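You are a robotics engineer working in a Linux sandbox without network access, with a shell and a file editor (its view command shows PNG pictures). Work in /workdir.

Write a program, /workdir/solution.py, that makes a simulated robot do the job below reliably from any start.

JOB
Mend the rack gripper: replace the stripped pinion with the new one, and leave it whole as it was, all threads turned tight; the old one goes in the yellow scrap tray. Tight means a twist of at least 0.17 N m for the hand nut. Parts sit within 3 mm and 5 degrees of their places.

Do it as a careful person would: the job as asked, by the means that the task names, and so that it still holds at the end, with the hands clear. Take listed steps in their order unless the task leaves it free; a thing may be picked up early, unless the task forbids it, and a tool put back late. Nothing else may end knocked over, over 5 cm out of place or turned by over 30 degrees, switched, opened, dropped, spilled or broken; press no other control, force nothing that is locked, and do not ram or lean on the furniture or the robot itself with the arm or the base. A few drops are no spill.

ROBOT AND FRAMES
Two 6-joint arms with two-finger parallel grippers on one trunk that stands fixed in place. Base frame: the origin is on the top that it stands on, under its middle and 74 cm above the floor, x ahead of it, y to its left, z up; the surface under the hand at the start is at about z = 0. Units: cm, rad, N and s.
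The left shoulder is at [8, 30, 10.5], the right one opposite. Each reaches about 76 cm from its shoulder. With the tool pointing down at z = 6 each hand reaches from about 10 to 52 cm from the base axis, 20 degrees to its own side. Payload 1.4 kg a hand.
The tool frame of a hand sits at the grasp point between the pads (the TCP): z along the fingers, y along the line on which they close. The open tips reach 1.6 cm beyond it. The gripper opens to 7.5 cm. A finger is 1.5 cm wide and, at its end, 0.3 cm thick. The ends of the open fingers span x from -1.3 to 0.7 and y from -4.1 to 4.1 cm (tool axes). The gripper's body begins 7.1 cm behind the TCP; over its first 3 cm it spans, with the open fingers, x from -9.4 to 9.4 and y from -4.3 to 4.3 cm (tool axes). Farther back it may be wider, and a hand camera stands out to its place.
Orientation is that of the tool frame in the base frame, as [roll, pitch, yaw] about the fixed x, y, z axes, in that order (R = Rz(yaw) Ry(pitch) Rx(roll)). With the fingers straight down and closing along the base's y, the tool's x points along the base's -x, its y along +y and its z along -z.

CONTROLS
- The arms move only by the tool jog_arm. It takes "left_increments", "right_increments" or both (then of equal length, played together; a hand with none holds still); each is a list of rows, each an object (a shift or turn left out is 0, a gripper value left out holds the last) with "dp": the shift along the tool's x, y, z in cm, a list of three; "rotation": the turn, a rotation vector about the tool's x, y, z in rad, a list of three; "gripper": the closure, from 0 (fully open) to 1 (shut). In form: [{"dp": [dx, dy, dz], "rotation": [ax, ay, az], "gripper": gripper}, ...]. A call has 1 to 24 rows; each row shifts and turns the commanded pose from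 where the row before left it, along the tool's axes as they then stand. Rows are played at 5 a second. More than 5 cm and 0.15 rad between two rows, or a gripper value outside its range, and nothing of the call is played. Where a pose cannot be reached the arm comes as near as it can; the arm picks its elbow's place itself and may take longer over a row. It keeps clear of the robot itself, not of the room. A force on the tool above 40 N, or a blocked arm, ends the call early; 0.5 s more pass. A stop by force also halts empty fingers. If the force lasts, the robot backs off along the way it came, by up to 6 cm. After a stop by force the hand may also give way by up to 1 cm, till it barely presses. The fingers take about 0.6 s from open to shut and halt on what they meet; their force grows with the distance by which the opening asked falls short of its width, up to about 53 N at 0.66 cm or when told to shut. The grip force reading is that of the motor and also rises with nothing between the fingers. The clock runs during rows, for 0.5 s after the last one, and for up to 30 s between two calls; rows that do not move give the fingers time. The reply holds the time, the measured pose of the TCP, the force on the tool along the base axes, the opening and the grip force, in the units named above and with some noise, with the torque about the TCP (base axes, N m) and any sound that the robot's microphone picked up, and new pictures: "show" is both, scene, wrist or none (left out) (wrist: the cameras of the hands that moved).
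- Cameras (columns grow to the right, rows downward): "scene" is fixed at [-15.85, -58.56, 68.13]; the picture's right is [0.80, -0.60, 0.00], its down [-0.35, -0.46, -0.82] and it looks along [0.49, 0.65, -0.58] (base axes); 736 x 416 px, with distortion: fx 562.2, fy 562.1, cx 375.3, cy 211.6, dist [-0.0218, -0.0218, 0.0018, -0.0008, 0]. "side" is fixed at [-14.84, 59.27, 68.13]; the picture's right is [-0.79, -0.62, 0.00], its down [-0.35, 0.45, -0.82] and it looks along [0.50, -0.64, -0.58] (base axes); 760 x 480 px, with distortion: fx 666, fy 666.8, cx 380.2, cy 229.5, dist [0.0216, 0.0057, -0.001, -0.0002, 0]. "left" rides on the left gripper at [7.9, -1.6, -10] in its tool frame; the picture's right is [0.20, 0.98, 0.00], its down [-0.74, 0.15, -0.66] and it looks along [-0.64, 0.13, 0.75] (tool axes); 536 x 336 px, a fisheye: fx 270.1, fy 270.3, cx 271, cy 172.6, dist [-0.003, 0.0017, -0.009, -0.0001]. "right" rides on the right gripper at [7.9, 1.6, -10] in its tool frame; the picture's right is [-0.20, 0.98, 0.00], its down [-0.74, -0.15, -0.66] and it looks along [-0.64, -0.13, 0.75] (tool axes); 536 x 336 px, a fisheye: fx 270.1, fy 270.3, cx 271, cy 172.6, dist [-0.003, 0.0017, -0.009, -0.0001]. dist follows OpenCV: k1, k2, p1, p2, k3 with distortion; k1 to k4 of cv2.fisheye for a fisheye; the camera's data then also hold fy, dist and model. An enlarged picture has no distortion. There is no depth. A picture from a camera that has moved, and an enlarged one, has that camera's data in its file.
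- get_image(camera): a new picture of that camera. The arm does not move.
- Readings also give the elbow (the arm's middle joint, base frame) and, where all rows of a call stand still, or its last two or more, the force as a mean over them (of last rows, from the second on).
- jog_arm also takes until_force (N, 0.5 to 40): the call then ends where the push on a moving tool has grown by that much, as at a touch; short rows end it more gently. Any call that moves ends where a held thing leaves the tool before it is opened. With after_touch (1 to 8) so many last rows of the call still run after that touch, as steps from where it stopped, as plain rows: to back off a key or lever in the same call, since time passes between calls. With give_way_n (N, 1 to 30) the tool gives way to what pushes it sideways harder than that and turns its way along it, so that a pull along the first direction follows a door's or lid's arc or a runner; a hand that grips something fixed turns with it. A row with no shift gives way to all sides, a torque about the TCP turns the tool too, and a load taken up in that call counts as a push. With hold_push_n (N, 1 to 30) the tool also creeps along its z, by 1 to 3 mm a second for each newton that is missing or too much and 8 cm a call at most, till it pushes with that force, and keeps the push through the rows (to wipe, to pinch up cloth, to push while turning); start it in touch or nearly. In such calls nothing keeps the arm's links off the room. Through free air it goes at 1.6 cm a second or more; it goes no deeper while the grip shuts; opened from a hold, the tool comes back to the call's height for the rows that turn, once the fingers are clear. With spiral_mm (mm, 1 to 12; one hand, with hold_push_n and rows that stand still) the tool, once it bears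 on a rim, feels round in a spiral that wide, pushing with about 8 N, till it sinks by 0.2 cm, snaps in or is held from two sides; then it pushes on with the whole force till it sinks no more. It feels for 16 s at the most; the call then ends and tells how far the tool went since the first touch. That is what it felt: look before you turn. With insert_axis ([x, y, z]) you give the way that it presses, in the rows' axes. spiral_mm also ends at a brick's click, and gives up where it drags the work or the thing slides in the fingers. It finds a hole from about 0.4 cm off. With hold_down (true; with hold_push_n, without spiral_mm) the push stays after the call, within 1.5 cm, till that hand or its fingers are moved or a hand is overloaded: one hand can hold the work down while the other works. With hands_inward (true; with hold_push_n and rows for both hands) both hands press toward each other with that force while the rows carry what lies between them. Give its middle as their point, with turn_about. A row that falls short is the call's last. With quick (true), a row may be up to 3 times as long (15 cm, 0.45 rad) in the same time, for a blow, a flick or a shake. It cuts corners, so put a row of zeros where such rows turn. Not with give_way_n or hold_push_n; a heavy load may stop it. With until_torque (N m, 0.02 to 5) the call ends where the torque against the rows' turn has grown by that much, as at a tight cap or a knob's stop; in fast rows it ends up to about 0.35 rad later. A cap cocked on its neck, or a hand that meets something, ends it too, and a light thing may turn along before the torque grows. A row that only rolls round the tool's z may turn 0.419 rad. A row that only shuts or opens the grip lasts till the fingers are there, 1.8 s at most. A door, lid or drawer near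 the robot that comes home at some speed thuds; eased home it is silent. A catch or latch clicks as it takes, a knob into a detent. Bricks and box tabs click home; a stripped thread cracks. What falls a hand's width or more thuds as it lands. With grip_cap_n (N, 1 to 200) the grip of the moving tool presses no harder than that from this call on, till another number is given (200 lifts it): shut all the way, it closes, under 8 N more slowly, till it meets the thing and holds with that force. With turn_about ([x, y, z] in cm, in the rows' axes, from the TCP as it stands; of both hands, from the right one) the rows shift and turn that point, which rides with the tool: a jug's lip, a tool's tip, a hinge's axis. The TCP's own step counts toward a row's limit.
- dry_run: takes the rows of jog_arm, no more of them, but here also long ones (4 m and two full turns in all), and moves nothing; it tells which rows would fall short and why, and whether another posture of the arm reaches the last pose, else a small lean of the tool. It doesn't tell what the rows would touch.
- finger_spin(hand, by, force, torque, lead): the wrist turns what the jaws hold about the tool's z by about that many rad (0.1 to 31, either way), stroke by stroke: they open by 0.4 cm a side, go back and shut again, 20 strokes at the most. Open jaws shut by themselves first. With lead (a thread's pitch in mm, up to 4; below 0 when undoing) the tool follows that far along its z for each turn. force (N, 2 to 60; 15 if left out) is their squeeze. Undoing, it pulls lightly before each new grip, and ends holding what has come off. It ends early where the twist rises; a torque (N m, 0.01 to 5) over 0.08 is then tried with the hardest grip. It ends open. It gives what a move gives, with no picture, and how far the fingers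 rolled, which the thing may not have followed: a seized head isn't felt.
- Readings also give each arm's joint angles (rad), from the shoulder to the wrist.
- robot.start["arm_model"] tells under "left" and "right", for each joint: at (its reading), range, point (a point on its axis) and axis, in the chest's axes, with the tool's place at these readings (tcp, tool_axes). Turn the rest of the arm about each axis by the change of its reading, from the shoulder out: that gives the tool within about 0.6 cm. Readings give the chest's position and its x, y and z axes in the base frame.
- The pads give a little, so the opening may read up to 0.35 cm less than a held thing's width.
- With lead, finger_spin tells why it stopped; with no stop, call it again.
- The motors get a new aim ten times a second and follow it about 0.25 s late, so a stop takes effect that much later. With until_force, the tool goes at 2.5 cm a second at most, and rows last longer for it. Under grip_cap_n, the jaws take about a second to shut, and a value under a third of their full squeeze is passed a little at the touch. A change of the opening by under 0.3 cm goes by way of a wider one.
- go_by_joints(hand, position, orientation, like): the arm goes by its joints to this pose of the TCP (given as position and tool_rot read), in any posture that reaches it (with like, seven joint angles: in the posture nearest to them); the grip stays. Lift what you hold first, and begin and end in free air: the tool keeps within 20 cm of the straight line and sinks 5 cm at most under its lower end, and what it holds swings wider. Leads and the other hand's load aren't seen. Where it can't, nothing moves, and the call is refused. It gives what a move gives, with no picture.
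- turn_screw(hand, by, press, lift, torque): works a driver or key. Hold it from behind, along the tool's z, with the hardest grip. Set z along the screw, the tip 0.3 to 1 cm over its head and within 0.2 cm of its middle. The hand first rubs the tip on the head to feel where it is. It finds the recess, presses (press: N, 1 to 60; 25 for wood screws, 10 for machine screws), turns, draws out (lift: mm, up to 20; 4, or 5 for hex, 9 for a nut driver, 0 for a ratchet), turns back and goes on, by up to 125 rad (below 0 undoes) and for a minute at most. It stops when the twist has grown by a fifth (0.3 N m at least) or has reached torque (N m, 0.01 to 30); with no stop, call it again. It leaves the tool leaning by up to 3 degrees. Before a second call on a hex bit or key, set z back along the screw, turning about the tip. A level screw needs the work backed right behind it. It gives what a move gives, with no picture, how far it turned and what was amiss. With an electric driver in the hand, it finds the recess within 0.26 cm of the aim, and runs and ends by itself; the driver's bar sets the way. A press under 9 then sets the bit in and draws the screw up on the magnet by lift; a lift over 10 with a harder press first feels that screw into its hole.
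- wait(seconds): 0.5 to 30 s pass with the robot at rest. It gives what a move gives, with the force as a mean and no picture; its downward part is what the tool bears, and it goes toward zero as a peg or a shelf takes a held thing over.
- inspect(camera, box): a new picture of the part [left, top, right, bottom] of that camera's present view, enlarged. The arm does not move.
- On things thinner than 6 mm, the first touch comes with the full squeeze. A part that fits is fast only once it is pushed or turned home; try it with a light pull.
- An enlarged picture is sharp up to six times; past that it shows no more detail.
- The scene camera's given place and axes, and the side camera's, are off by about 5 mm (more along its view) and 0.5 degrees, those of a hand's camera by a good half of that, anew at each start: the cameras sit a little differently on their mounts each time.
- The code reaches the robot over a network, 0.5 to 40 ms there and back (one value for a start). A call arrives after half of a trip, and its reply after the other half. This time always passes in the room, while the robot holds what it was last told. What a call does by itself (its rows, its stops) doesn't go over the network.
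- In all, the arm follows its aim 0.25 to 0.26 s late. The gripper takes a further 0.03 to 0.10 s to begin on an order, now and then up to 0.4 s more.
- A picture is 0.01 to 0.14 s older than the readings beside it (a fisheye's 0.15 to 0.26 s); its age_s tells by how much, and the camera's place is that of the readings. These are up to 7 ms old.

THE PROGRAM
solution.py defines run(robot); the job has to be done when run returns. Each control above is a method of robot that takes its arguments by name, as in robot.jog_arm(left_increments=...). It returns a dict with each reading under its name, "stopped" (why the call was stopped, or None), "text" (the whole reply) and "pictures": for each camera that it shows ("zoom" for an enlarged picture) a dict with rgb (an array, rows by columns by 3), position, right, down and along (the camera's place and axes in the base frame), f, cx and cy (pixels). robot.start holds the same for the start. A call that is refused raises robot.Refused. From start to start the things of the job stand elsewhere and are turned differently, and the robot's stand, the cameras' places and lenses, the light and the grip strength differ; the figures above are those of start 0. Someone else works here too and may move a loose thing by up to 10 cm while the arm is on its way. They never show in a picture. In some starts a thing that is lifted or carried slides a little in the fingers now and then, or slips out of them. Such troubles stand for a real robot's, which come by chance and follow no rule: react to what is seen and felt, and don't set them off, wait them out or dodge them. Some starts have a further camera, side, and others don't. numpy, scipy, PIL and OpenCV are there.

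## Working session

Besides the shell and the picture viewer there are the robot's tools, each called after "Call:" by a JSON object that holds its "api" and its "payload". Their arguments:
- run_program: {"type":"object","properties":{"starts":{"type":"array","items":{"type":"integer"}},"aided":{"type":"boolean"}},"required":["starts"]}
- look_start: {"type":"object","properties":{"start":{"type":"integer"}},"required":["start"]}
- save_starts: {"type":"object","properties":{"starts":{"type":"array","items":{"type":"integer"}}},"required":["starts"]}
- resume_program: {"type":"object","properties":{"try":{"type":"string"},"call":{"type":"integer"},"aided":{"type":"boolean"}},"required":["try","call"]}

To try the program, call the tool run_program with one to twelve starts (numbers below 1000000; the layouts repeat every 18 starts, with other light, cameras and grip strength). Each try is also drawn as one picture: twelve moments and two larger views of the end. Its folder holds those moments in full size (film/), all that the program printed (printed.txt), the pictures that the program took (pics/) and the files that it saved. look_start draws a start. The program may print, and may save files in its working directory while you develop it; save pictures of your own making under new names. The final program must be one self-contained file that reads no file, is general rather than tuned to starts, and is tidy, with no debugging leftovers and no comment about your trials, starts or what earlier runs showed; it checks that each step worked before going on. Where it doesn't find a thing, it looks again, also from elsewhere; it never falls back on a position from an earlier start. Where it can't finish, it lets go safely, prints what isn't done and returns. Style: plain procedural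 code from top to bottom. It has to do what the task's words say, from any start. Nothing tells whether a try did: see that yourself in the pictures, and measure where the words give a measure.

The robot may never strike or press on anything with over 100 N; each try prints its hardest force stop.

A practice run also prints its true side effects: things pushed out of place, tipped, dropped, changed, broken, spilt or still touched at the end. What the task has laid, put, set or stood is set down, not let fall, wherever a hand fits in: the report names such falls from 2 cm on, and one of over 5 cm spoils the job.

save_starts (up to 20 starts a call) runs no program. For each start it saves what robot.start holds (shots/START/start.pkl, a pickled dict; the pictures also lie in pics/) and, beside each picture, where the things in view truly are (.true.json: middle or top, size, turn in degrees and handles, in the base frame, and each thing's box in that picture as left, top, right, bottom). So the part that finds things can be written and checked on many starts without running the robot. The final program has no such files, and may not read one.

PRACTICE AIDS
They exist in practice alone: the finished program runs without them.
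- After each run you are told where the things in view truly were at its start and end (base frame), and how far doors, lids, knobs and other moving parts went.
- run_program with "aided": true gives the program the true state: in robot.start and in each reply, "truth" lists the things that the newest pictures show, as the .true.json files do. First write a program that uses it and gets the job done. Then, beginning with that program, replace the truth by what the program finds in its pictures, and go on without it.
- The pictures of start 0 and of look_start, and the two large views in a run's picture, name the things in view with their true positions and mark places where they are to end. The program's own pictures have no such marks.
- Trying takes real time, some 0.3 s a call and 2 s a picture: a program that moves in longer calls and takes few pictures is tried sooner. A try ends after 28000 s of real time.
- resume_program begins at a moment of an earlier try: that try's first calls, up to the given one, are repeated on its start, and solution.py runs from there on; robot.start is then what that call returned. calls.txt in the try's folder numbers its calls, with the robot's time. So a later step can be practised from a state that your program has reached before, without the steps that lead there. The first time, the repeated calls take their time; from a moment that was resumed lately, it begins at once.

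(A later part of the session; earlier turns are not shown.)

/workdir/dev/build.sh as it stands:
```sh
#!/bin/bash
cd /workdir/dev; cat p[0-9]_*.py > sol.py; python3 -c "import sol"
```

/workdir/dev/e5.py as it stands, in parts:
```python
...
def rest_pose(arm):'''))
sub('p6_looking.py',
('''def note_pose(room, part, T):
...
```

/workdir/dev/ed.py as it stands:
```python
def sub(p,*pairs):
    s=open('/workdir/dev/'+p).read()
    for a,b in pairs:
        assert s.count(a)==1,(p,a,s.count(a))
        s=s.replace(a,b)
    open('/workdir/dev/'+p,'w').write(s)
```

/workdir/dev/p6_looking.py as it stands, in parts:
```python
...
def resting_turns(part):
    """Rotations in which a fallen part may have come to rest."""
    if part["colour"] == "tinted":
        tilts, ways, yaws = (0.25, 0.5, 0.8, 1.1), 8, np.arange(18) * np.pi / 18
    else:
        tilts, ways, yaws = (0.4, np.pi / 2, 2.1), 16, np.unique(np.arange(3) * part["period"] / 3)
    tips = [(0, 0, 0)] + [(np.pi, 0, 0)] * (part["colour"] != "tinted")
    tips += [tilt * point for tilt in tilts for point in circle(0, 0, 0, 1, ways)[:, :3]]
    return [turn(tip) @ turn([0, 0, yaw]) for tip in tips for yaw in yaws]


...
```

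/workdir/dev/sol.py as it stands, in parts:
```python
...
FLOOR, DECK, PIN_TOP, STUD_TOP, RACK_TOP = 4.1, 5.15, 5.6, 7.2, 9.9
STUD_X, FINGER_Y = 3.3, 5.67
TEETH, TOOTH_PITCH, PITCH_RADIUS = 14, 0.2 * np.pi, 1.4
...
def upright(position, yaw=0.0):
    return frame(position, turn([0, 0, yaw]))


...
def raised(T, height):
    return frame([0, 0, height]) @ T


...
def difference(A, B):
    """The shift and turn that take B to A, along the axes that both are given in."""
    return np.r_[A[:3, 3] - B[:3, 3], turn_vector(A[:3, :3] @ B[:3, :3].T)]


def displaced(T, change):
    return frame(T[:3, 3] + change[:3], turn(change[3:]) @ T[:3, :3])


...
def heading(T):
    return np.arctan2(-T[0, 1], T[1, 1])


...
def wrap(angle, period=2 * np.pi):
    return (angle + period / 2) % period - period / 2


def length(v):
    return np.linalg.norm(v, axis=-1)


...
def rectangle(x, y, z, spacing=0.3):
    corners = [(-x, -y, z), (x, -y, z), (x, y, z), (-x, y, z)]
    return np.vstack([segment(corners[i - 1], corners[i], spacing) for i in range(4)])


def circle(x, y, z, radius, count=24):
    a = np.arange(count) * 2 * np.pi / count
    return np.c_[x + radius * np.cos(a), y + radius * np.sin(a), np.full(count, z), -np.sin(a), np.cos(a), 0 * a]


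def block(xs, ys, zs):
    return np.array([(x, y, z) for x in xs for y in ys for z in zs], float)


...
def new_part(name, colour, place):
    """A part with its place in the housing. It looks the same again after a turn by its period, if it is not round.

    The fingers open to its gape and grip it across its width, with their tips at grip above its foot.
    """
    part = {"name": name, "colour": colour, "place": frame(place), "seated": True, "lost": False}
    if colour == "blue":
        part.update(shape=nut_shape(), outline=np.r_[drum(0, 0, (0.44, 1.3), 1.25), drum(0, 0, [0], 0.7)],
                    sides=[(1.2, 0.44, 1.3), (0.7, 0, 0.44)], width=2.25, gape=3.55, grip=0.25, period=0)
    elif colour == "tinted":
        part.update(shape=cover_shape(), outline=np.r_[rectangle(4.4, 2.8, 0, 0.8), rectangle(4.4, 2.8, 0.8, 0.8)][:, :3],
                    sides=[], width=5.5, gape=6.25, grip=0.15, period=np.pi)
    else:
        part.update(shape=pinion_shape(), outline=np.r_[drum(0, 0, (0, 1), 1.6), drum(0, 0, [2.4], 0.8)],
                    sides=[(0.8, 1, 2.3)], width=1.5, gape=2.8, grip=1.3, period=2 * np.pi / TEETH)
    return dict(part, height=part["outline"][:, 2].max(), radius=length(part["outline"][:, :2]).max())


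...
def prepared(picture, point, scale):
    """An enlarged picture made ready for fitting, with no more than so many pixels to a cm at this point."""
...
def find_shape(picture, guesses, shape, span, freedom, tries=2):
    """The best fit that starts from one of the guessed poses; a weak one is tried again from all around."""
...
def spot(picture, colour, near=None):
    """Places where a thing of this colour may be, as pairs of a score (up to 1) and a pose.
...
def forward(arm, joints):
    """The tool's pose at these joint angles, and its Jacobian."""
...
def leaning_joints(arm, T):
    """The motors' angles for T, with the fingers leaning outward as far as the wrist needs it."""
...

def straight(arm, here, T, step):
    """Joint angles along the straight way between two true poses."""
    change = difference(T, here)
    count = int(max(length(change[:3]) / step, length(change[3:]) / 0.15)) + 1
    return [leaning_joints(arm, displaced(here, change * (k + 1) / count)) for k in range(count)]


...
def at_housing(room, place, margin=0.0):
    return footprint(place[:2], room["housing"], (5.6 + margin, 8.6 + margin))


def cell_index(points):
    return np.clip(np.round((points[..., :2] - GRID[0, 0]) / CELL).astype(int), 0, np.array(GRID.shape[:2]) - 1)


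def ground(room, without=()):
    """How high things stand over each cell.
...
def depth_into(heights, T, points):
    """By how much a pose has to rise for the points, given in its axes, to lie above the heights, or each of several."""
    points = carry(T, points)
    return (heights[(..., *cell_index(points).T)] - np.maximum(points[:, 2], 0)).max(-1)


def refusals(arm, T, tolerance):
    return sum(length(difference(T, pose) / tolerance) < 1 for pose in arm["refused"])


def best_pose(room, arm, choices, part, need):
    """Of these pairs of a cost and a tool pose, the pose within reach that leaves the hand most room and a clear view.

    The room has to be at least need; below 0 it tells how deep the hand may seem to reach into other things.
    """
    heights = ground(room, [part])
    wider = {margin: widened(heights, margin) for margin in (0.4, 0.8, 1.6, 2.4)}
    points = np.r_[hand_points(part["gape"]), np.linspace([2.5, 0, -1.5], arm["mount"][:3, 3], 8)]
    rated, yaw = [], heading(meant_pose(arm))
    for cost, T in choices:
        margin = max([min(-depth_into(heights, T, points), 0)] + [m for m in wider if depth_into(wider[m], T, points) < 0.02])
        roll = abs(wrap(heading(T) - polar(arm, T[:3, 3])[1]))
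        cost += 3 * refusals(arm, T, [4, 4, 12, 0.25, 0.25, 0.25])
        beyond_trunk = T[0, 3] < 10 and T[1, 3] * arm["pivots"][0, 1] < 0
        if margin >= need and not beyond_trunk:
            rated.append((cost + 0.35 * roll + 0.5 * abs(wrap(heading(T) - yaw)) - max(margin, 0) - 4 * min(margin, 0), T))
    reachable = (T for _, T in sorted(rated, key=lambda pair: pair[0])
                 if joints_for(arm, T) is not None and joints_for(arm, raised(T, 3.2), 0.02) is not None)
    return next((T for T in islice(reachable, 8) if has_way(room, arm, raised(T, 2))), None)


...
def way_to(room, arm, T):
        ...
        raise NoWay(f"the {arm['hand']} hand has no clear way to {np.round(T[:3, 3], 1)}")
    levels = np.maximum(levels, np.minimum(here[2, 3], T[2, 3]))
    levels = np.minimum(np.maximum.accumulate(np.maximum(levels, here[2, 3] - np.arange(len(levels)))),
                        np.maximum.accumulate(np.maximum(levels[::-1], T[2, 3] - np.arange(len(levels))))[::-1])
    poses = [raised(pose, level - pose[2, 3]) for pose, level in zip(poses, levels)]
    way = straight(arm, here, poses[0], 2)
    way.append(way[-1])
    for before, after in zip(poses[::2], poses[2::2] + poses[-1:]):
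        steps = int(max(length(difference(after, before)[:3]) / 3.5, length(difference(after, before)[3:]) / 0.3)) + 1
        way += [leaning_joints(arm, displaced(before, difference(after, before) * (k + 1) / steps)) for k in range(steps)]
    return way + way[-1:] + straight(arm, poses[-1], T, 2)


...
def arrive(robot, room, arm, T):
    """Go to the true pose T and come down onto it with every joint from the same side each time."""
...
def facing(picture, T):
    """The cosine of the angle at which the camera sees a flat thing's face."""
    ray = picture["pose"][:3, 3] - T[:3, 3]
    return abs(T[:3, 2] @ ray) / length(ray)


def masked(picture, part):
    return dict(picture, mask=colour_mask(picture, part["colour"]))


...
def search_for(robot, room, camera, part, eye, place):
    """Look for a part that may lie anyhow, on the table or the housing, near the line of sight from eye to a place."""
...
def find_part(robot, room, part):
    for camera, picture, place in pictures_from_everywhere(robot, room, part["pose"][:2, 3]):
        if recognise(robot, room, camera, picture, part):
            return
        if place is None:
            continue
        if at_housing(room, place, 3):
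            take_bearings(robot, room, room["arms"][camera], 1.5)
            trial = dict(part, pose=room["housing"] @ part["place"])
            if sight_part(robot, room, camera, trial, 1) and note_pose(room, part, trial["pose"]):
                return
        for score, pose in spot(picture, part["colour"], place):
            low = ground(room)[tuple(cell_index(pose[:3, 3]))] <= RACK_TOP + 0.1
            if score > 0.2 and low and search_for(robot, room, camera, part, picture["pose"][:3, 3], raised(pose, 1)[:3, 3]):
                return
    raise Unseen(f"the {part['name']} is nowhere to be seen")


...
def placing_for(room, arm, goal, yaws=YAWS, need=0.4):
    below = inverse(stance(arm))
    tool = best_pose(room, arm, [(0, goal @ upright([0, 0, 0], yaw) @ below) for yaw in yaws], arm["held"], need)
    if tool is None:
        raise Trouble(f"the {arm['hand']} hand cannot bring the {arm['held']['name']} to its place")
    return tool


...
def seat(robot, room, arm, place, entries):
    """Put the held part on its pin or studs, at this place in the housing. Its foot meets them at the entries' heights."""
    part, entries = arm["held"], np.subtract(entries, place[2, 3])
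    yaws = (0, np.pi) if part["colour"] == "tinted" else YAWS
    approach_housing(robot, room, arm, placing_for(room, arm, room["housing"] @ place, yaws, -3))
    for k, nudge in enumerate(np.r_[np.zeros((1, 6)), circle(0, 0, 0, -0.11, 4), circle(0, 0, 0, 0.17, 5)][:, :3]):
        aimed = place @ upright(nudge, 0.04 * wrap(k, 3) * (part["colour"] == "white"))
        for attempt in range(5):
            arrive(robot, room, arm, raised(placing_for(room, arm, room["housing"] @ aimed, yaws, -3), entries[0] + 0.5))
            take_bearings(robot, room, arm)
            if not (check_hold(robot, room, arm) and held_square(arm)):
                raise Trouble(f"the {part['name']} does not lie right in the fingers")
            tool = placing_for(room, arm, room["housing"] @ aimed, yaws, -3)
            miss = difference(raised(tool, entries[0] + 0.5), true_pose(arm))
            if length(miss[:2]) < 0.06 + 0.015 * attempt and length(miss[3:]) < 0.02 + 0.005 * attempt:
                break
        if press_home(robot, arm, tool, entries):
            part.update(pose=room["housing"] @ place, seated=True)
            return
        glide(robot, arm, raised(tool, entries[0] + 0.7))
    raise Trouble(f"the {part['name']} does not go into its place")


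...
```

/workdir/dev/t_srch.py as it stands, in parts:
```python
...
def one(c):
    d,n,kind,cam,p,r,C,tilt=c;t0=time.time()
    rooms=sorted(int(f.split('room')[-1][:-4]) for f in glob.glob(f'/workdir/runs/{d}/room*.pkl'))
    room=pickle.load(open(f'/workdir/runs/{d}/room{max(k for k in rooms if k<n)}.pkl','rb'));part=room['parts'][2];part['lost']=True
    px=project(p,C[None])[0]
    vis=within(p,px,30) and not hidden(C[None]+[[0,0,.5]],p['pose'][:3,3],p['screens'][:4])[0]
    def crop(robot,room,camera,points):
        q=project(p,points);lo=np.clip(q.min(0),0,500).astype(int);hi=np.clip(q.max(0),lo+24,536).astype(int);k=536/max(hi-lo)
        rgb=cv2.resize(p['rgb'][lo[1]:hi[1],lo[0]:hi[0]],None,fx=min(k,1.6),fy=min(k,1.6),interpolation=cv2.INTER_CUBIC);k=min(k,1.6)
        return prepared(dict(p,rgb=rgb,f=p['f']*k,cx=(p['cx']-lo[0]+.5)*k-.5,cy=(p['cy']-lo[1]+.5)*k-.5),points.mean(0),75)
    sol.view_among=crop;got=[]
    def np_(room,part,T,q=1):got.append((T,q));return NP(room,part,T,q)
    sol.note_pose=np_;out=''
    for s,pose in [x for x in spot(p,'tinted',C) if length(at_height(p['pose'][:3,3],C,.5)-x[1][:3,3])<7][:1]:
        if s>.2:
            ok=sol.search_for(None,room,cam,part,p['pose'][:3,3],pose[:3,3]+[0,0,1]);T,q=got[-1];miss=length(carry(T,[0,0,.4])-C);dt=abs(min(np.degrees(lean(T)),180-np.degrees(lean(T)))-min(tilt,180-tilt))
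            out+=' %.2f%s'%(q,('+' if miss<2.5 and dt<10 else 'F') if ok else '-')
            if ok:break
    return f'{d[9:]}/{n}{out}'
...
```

View /workdir/v/a.png

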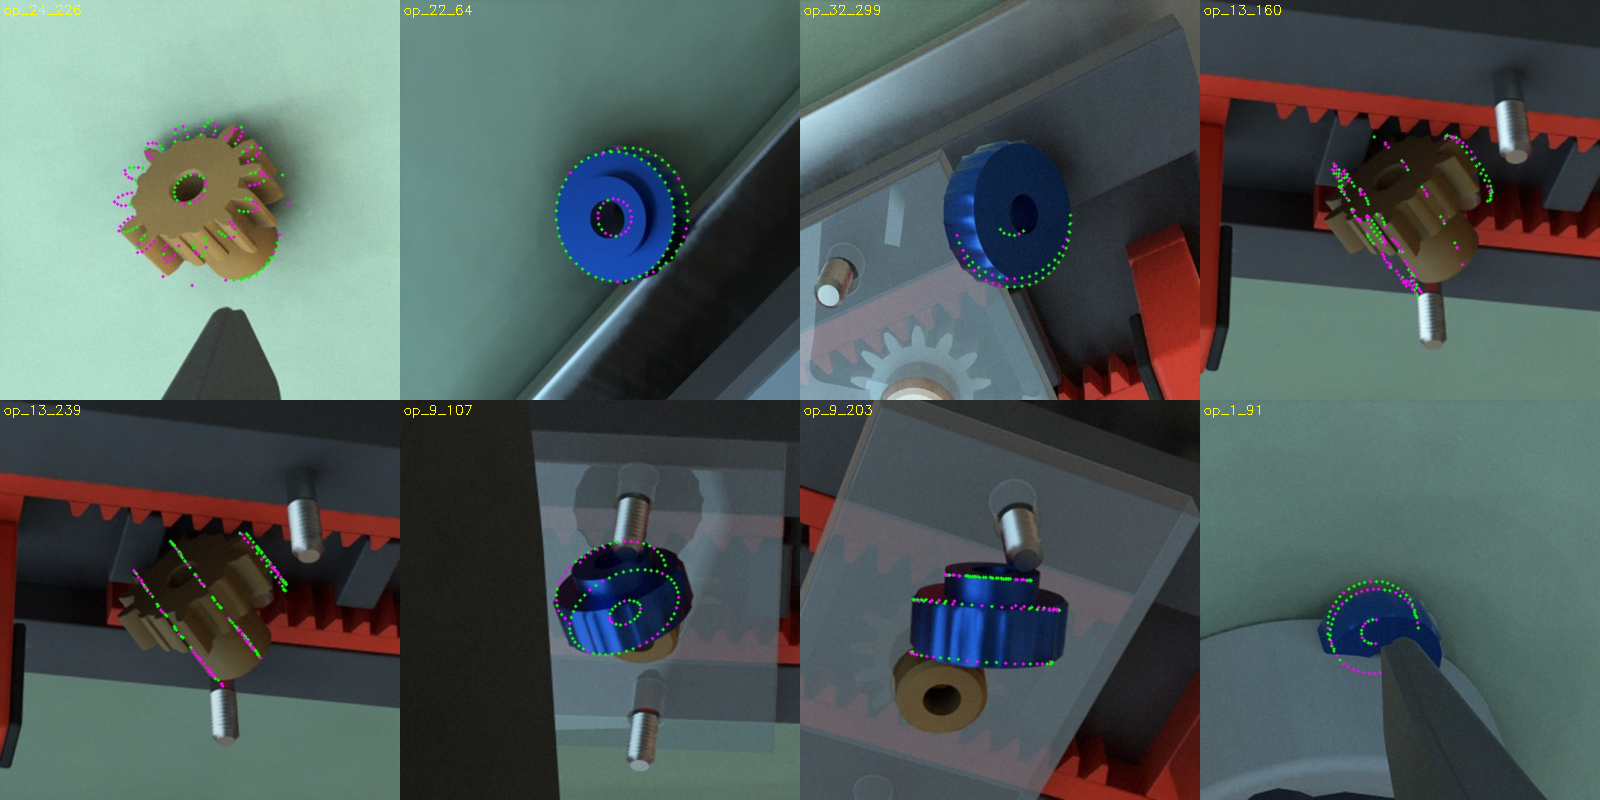

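```bash
cd /workdir/dev; python3 - <<'E'
from ed import sub
sub('p6_looking.py',('(0.4, np.pi / 2, 2.1), 16,','(0.4, 1.2, 1.6, 2, 2.7), 20,'))
E
bash build.sh; OMP_NUM_THREADS=1 python3 t_op.py pos; OMP_NUM_THREADS=1 python3 t_srch.py 2
```

```text
1/91 nea 0.45>0.32- t69/0, 1/101 nea 0.45>0.41- t24/0, 13/150 str 0.19>0.49+ t73/74, 13/160 str 0.20>0.22- t68/74, 13/172 str 0.24>0.21- t25/74, 13/193 str 0.20>0.31- t106/74, 13/219 str 0.34>0.13- t89/74, 13/220 str 0.33>0.19- t90/74, 13/221 str 0.29>0.08- t89/74, 13/222 str 0.24>0.11- t25/74, 13/228 str 0.16>0.51+ t73/74, 13/239 str 0.25>0.22- t70/74, 13/249 str 0.22>0.20- t23/74, 13/250 str 0.21>0.18- t25/74, 13/273 str 0.18>0.23- t111/74, 13/299 str 0.34>0.12- t90/74, 13/300 str 0.32>0.09- t89/74, 13/301 str 0.24>0.08- t115/74, 15/212 str 0.71>0.72+ t20/20, 16/108 far 0.79>0.72+ t0/0, 16/212 str 0.23>0.81+ t110/111, 16/220 str 0.31>0.63+ t110/111, 16/238 str 0.24>0.64+ t109/111, 16/251 str 0.27>0.70+ t109/111, 16/266 str 0.28>0.23- t89/111, 16/280 str 0.42>0.83+ t110/111, 20/113 far 0.87>0.67+ t5/4, 21/278 far 0.86>0.86+ t1/0, 22/64 nea 0.71>0.66F t25/153, 24/226 str 0.52>0.48+ t111/111, 24/309 new 0.92>0.62+ t21/22, 24/402 far 0.71>0.68+ t90/90, 35/110 far 0.79>0.75+ t1/0, 35/111 far 0.67>0.68+ t90/90, 5/170 far 0.82>0.71+ t1/0, 5/308 new 0.76>0.76+ t90/90, 9/102 far 0.33>0.52+ t67/70, 9/103 far 0.76>0.77+ t1/0, 9/107 far 0.42>0.47+ t68/70, 9/108 far 0.92>0.84+ t0/0, 9/115 far 0.38>0.55+ t71/70, 9/134 far 0.27>0.55+ t70/70, 9/164 far 0.30>0.60+ t70/70, 9/171 far 0.37>0.50+ t67/70, 9/176 far 0.45>0.40- t29/70, 9/178 far 0.43>0.42- t20/70, 9/184 far 0.36>0.57+ t70/70, 9/203 far 0.34>0.58+ t69/70, 9/230 far 0.32>0.54+ t68/70
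hits 29 false 1 of 49 5s eachmultiprocessing.pool.RemoteTraceback: 
"""
Traceback (most recent call last):
  File "/workdir/dev/t_srch.py", line 18, in one
    ok=sol.search_for(None,room,cam,part,p['pose'][:3,3],pose[:3,3]+[0,0,1]);T,q=got[-1];miss=length(carry(T,[0,0,.4])-C);dt=abs(min(np.degrees(lean(T)),180-np.degrees(lean(T)))-min(tilt,180-tilt))
  File "/workdir/dev/sol.py", line 1132, in search_for
    return note_pose(room, part, *refined(room, picture, part, best_fit(room, picture, guesses, part, span)))
                                                               ~~~~~~~~^^^^^^^^^^^^^^^^^^^^^^^^^^^^^^^^^^^^
  File "/workdir/dev/sol.py", line 1049, in best_fit
    fits = [fit_shape(sharper, T, with_sides(picture, part, T), freedom, (8, 6, 5, 4, 3, 2.5))
                                  ~~~~~~~~~~^^^^^^^^^^^^^^^^^^
  File "/workdir/dev/sol.py", line 1037, in with_sides
    for radius, low, high in part["sides"] for side in (-1, 1)]
                             ~~~~^^^^^^^^^
KeyError: 'sides'
"""

The above exception was the direct cause of the following exception:

Traceback (most recent call last):
  File "/workdir/dev/t_srch.py", line 29, in <module>
    t0=time.time();L=P.map(one,cs,1);t=', '.join(L);print(t);print('hits',t.count('+'),'false',t.count('F'),'of',len(L),'%.0fs each'%((time.time()-t0)*2/len(L)))
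                     ~~~~~^^^^^^^^^^
KeyError: 'sides'
```

```bash
cd /workdir/dev; sed -i "s/part=room\['parts'\]\[2\];part\['lost'\]=True/part=room['parts'][2];part['lost']=True;part['sides']=[]/" t_srch.py; OMP_NUM_THREADS=1 python3 t_srch.py 2; awk 'length>124{print FILENAME": "FNR": "length": "$0}' p[0-9]_*.py; python3 -m pyflakes sol.py 2>&1 | head; python3 - <<'E'
import ast,re
s=open('sol.py').read();t=ast.parse(s)
for n in t.body:
    if isinstance(n,ast.FunctionDef) and len(re.findall(r'\b'+n.name+r'\b',s))<2:print('unused',n.name)
    if isinstance(n,ast.FunctionDef):
        names={x.id for x in ast.walk(n) if isinstance(x,ast.Name)}
        for a in n.args.args:
            if a.arg not in names:print('unused arg',n.name,a.arg)
for c in set(re.findall(r'\b[A-Z][A-Z_]{2,}\b',s)):
    if len(re.findall(r'\b'+c+r'\b',s))<2 and not re.search(r'cv2\.'+c,s):print('const',c)
E
```

```text
0/130 0.59+, 0/137 0.44-, 17/130 0.77+, 17/135 0.65+, 17/400 0.78+, 17/408 0.63+, 3/135 0.41-, 3/140 0.21-, 5/229 0.68+, 7/131 0.62+, 7/155 0.64+, 7/323 0.61+, 7/336 0.60+, 7/460 0.67+, 7/467 0.46+
hits 12 false 0 of 15 10s each
p2_shapes.py: 41: 126:     edges = [circle(0, 0, 2.4, 0.7, 30), circle(0, 0, 2.4, 0.333, 20), circle(0, 0, 2.3, 0.8, 30), circle(0, 0, 0, 0.333, 20)]
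p5_ways.py: 75: 126:         margin = max([min(-depth_into(heights, T, points), 0)] + [m for m in wider if depth_into(wider[m], T, points) < 0.02])
p6_looking.py: 109: 125:         seen = [difference(H @ upright([*x[:2], 0], x[2]) @ tool, forward(arm, joints + x[3:])[0]) for joints, tool in views]
p6_looking.py: 179: 126:     coarse, finer = (masked(prepared(picture, guesses[0][:3, 3], scale), part) for scale in (24 / span, 110 / part["radius"]))
p7_finding.py: 73: 125:             if score > 0.2 and low and search_for(robot, room, camera, part, picture["pose"][:3, 3], raised(pose, 1)[:3, 3]):
python3.13: No module named pyflakes
unused run
```

```bash
cd /workdir/dev; awk 'length>120{print FILENAME": "FNR": "length": "$0}' p[0-9]_*.py
```

```text
p2_shapes.py: 5: 121:              rectangle(5.52, 8.58, 0.56, 0.5), circle(-STUD_X, 0, STUD_TOP, 0.2, 8), circle(STUD_X, 0, STUD_TOP, 0.2, 8)]
p2_shapes.py: 41: 126:     edges = [circle(0, 0, 2.4, 0.7, 30), circle(0, 0, 2.4, 0.333, 20), circle(0, 0, 2.3, 0.8, 30), circle(0, 0, 0, 0.333, 20)]
p2_shapes.py: 69: 123:     points = [block(np.linspace(0.7, back, 4), (-opening / 2 - thick, opening / 2 + thick, -opening / 2, opening / 2), [z])
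p2_shapes.py: 86: 122:         part.update(shape=cover_shape(), outline=np.r_[rectangle(4.4, 2.8, 0, 0.8), rectangle(4.4, 2.8, 0.8, 0.8)][:, :3],
p3_vision.py: 147: 121:     return np.median(rgb[(rgb[..., 1] > 1.1 * rgb[..., 0]) & (rgb[..., 1] > 0.95 * rgb[..., 2]) & (rgb[..., 1] > 45)], 0)
p4_arms.py: 11: 121:     the camera's pose in the tool's frame, and "hold" that of the "held" part. The arm fell short of the "refused" poses.
p5_ways.py: 56: 121:     """By how much a pose has to rise for the points, given in its axes, to lie above the heights, or each of several."""
p5_ways.py: 75: 126:         margin = max([min(-depth_into(heights, T, points), 0)] + [m for m in wider if depth_into(wider[m], T, points) < 0.02])
p5_ways.py: 80: 123:             rated.append((cost + 0.35 * roll + 0.5 * abs(wrap(heading(T) - yaw)) - max(margin, 0) - 4 * min(margin, 0), T))
p5_ways.py: 142: 122:         way += [leaning_joints(arm, displaced(before, difference(after, before) * (k + 1) / steps)) for k in range(steps)]
p6_looking.py: 61: 121:     """Tell from a picture of the housing where the hand truly is, or that the housing has moved; returns the picture."""
p6_looking.py: 109: 125:         seen = [difference(H @ upright([*x[:2], 0], x[2]) @ tool, forward(arm, joints + x[3:])[0]) for joints, tool in views]
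p6_looking.py: 135: 124:     return find_shape(picture, guesses, part["shape"], span, [1, 1, 1, 0.05, 0.05, 0.2 if part["period"] else 0.001], tries)
p6_looking.py: 177: 121:     """The best fit of a part from many rough guesses, and its quality; ever fewer are tried on ever sharper pictures."""
p6_looking.py: 179: 126:     coarse, finer = (masked(prepared(picture, guesses[0][:3, 3], scale), part) for scale in (24 / span, 110 / part["radius"]))
p6_looking.py: 205: 121:     Tells whether the sighting counts: a poor one does not, nor one in mid-air, nor one of a like part known to be there.
p6_looking.py: 265: 122:         if (level == 0 or at_housing(room, T[:3, 3], span)) and (part["colour"] != "tinted" or facing(picture, T) > 0.45):
p7_finding.py: 73: 125:             if score > 0.2 and low and search_for(robot, room, camera, part, picture["pose"][:3, 3], raised(pose, 1)[:3, 3]):
p8_handling.py: 123: 122:     """The frame under the held part, in the tool's, that is level when the part is as upright as the hand can turn it."""
p8_handling.py: 210: 123:     """Put the held part on its pin or studs, at this place in the housing. Its foot meets them at the entries' heights."""
p8_handling.py: 217: 121:             arrive(robot, room, arm, raised(placing_for(room, arm, room["housing"] @ aimed, yaws, -3), entries[0] + 0.5))
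p9_job.py: 8: 121:         ("near nut", "blue", -STUD_X, DECK + 0.8), ("far nut", "blue", STUD_X, DECK + 0.8), ("cover", "tinted", 0, DECK),
p9_job.py: 98: 122:         seat(robot, room, arm, part["place"] @ upright([0, 0, 0], np.mean(room["racks"]) / PITCH_RADIUS), (PIN_TOP, DECK))
```

```bash
cd /workdir/dev; python3 - <<'E'
from ed import sub
sub('p2_shapes.py',
('''             rectangle(5.52, 8.58, 0.56, 0.5), circle(-STUD_X, 0, STUD_TOP, 0.2, 8), circle(STUD_X, 0, STUD_TOP, 0.2, 8)]
''','''             rectangle(5.52, 8.58, 0.56, 0.5)]
    edges += [circle(x, 0, STUD_TOP, 0.2, 8) for x in (-STUD_X, STUD_X)]
'''),
('''    edges = [circle(0, 0, 2.4, 0.7, 30), circle(0, 0, 2.4, 0.333, 20), circle(0, 0, 2.3, 0.8, 30), circle(0, 0, 0, 0.333, 20)]
''','''    edges = [circle(0, 0, 2.4, 0.7, 30), circle(0, 0, 2.4, 0.333, 20), circle(0, 0, 2.3, 0.8, 30),
             circle(0, 0, 0, 0.333, 20)]
'''),
('''    points = [block(np.linspace(0.7, back, 4), (-opening / 2 - thick, opening / 2 + thick, -opening / 2, opening / 2), [z])
''','''    half = opening / 2
    points = [block(np.linspace(0.7, back, 4), (-half - thick, half + thick, -half, half), [z])
'''),
('''outline=np.r_[rectangle(4.4, 2.8, 0, 0.8), rectangle(4.4, 2.8, 0.8, 0.8)][:, :3],''',
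 '''outline=np.vstack([rectangle(4.4, 2.8, z, 0.8)[:, :3] for z in (0, 0.8)]),'''),
('''    The fingers open to its gape and grip it across its width, with their tips at grip above its foot.
''','''    The fingers open to its gape and grip it across its width, with their tips at grip above its foot. Each of its
    round sides has a radius and two heights.
'''))
sub('p3_vision.py',
('''    return np.median(rgb[(rgb[..., 1] > 1.1 * rgb[..., 0]) & (rgb[..., 1] > 0.95 * rgb[..., 2]) & (rgb[..., 1] > 45)], 0)
''','''    red, green, blue = rgb.transpose(2, 0, 1)
    return np.median(rgb[(green > 1.1 * red) & (green > 0.95 * blue) & (green > 45)], 0)
'''))
sub('p4_arms.py',
('''    the camera's pose in the tool's frame, and "hold" that of the "held" part. The arm fell short of the "refused" poses.
''','''    the camera's pose in the tool's frame, and "hold" that of the "held" part. It fell short of the "refused" poses.
'''))
sub('p5_ways.py',
('''"""By how much a pose has to rise for the points, given in its axes, to lie above the heights, or each of several."""''',
 '''"""How far a pose has to rise for the points, given in its axes, to lie above the heights, or each of several."""'''),
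('''        margin = max([min(-depth_into(heights, T, points), 0)] + [m for m in wider if depth_into(wider[m], T, points) < 0.02])
''','''        kept = [margin for margin in wider if depth_into(wider[margin], T, points) < 0.02]
        margin = max(kept, default=min(-depth_into(heights, T, points), 0))
'''),
('''        cost += 3 * refusals(arm, T, [4, 4, 12, 0.25, 0.25, 0.25])
''','''        cost += 3 * refusals(arm, T, [4, 4, 12, 0.25, 0.25, 0.25]) + 0.35 * roll + 0.5 * abs(wrap(heading(T) - yaw))
'''),
('''rated.append((cost + 0.35 * roll + 0.5 * abs(wrap(heading(T) - yaw)) - max(margin, 0) - 4 * min(margin, 0), T))''',
 '''rated.append((cost - max(margin, 0) - 4 * min(margin, 0), T))'''),
('''        steps = int(max(length(difference(after, before)[:3]) / 3.5, length(difference(after, before)[3:]) / 0.3)) + 1
        way += [leaning_joints(arm, displaced(before, difference(after, before) * (k + 1) / steps)) for k in range(steps)]
''','''        way += straight(arm, before, after, 3.5, 0.3)
'''))
sub('p4_arms.py',
('''def straight(arm, here, T, step):
    """Joint angles along the straight way between two true poses."""''','''def straight(arm, here, T, step, angle=0.15):
    """Joint angles along the straight way between two true poses, at most a step and an angle apart."""'''),
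('length(change[3:]) / 0.15)) + 1','length(change[3:]) / angle)) + 1'))
sub('p6_looking.py',
('''"""Tell from a picture of the housing where the hand truly is, or that the housing has moved; returns the picture."""''',
 '''"""Tell from a picture of the housing where the hand truly is, or that the housing has moved; returns it."""'''),
('''        seen = [difference(H @ upright([*x[:2], 0], x[2]) @ tool, forward(arm, joints + x[3:])[0]) for joints, tool in views]
''','''        housing = H @ upright([*x[:2], 0], x[2])
        seen = [difference(housing @ tool, forward(arm, joints + x[3:])[0]) for joints, tool in views]
'''),
('''    return find_shape(picture, guesses, part["shape"], span, [1, 1, 1, 0.05, 0.05, 0.2 if part["period"] else 0.001], tries)
''','''    freedom = [1, 1, 1, 0.05, 0.05, 0.2 if part["period"] else 0.001]
    return find_shape(picture, guesses, part["shape"], span, freedom, tries)
'''),
('''"""The best fit of a part from many rough guesses, and its quality; ever fewer are tried on ever sharper pictures."""''',
 '''"""The best fit of a part from many rough guesses, and its quality; ever fewer are tried on sharper pictures."""'''),
('''    coarse, finer = (masked(prepared(picture, guesses[0][:3, 3], scale), part) for scale in (24 / span, 110 / part["radius"]))
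''','''    coarse, finer = (masked(prepared(picture, guesses[0][:3, 3], scale), part)
                     for scale in (24 / span, 110 / part["radius"]))
'''),
('''    Tells whether the sighting counts: a poor one does not, nor one in mid-air, nor one of a like part known to be there.
''','''    Tells whether the sighting counts: a poor one does not, nor one in mid-air, nor one where a like part lies.
'''),
('''        if (level == 0 or at_housing(room, T[:3, 3], span)) and (part["colour"] != "tinted" or facing(picture, T) > 0.45):
''','''        borne = level == 0 or at_housing(room, T[:3, 3], span)
        if borne and (part["colour"] != "tinted" or facing(picture, T) > 0.45):
'''))
sub('p7_finding.py',
('''        for score, pose in spot(picture, part["colour"], place):
            low = ground(room)[tuple(cell_index(pose[:3, 3]))] <= RACK_TOP + 0.1
            if score > 0.2 and low and search_for(robot, room, camera, part, picture["pose"][:3, 3], raised(pose, 1)[:3, 3]):
                return
''','''        heights, eye = ground(room), picture["pose"][:3, 3]
        for score, pose in spot(picture, part["colour"], place):
            likely = score > 0.2 and heights[tuple(cell_index(pose[:3, 3]))] < RACK_TOP + 0.1
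            if likely and search_for(robot, room, camera, part, eye, raised(pose, 1)[:3, 3]):
                return
'''))
sub('p8_handling.py',
('''"""The frame under the held part, in the tool's, that is level when the part is as upright as the hand can turn it."""''',
 '''"""The frame under the held part, in the tool's, that is level when the hand holds it as upright as it can."""'''),
('''"""Put the held part on its pin or studs, at this place in the housing. Its foot meets them at the entries' heights."""''',
 '''"""Put the held part on its pin or studs, at this place in the housing; its foot meets them at the entries."""'''),
('''            arrive(robot, room, arm, raised(placing_for(room, arm, room["housing"] @ aimed, yaws, -3), entries[0] + 0.5))
''','''            tool = placing_for(room, arm, room["housing"] @ aimed, yaws, -3)
            arrive(robot, room, arm, raised(tool, entries[0] + 0.5))
'''))
sub('p9_job.py',
('''        ("near nut", "blue", -STUD_X, DECK + 0.8), ("far nut", "blue", STUD_X, DECK + 0.8), ("cover", "tinted", 0, DECK),
        ("stripped pinion", "brown", 0, FLOOR), ("new pinion", "white", 0, FLOOR))]
''','''        ("near nut", "blue", -STUD_X, DECK + 0.8), ("far nut", "blue", STUD_X, DECK + 0.8),
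        ("cover", "tinted", 0, DECK), ("stripped pinion", "brown", 0, FLOOR), ("new pinion", "white", 0, FLOOR))]
'''),
('''        seat(robot, room, arm, part["place"] @ upright([0, 0, 0], np.mean(room["racks"]) / PITCH_RADIUS), (PIN_TOP, DECK))
''','''        meshing = upright([0, 0, 0], np.mean(room["racks"]) / PITCH_RADIUS)
        seat(robot, room, arm, part["place"] @ meshing, (PIN_TOP, DECK))
'''))
E
bash build.sh; awk 'length>120{print FILENAME": "FNR": "length": "$0}' p[0-9]_*.py; wc -l sol.py; cat drive_mix.py; grep -nE "open\(|pickle|import os|truth|start 0|trial run|earlier" sol.py
```

```text
1811 sol.py
import sys; sys.path.insert(0,'/workdir/dev')
from log import *
def run(robot):
    spy=Spy(robot)
    if int(robot.start['pictures']['scene']['rgb'].sum())%2 and 'side' in robot.start['pictures']:
        spy.start=dict(robot.start,pictures={k:v for k,v in robot.start['pictures'].items() if k!='side'});print('no side camera')
    try:sol.run(spy)
    except Exception:traceback.print_exc(file=sys.stdout)
```

```bash
cd /workdir; cp dev/sol.py solution.py; mkdir -p dev/old/v26; cp dev/p[0-9]_*.py dev/sol.py dev/old/v26/
```

```text
(no output)
```

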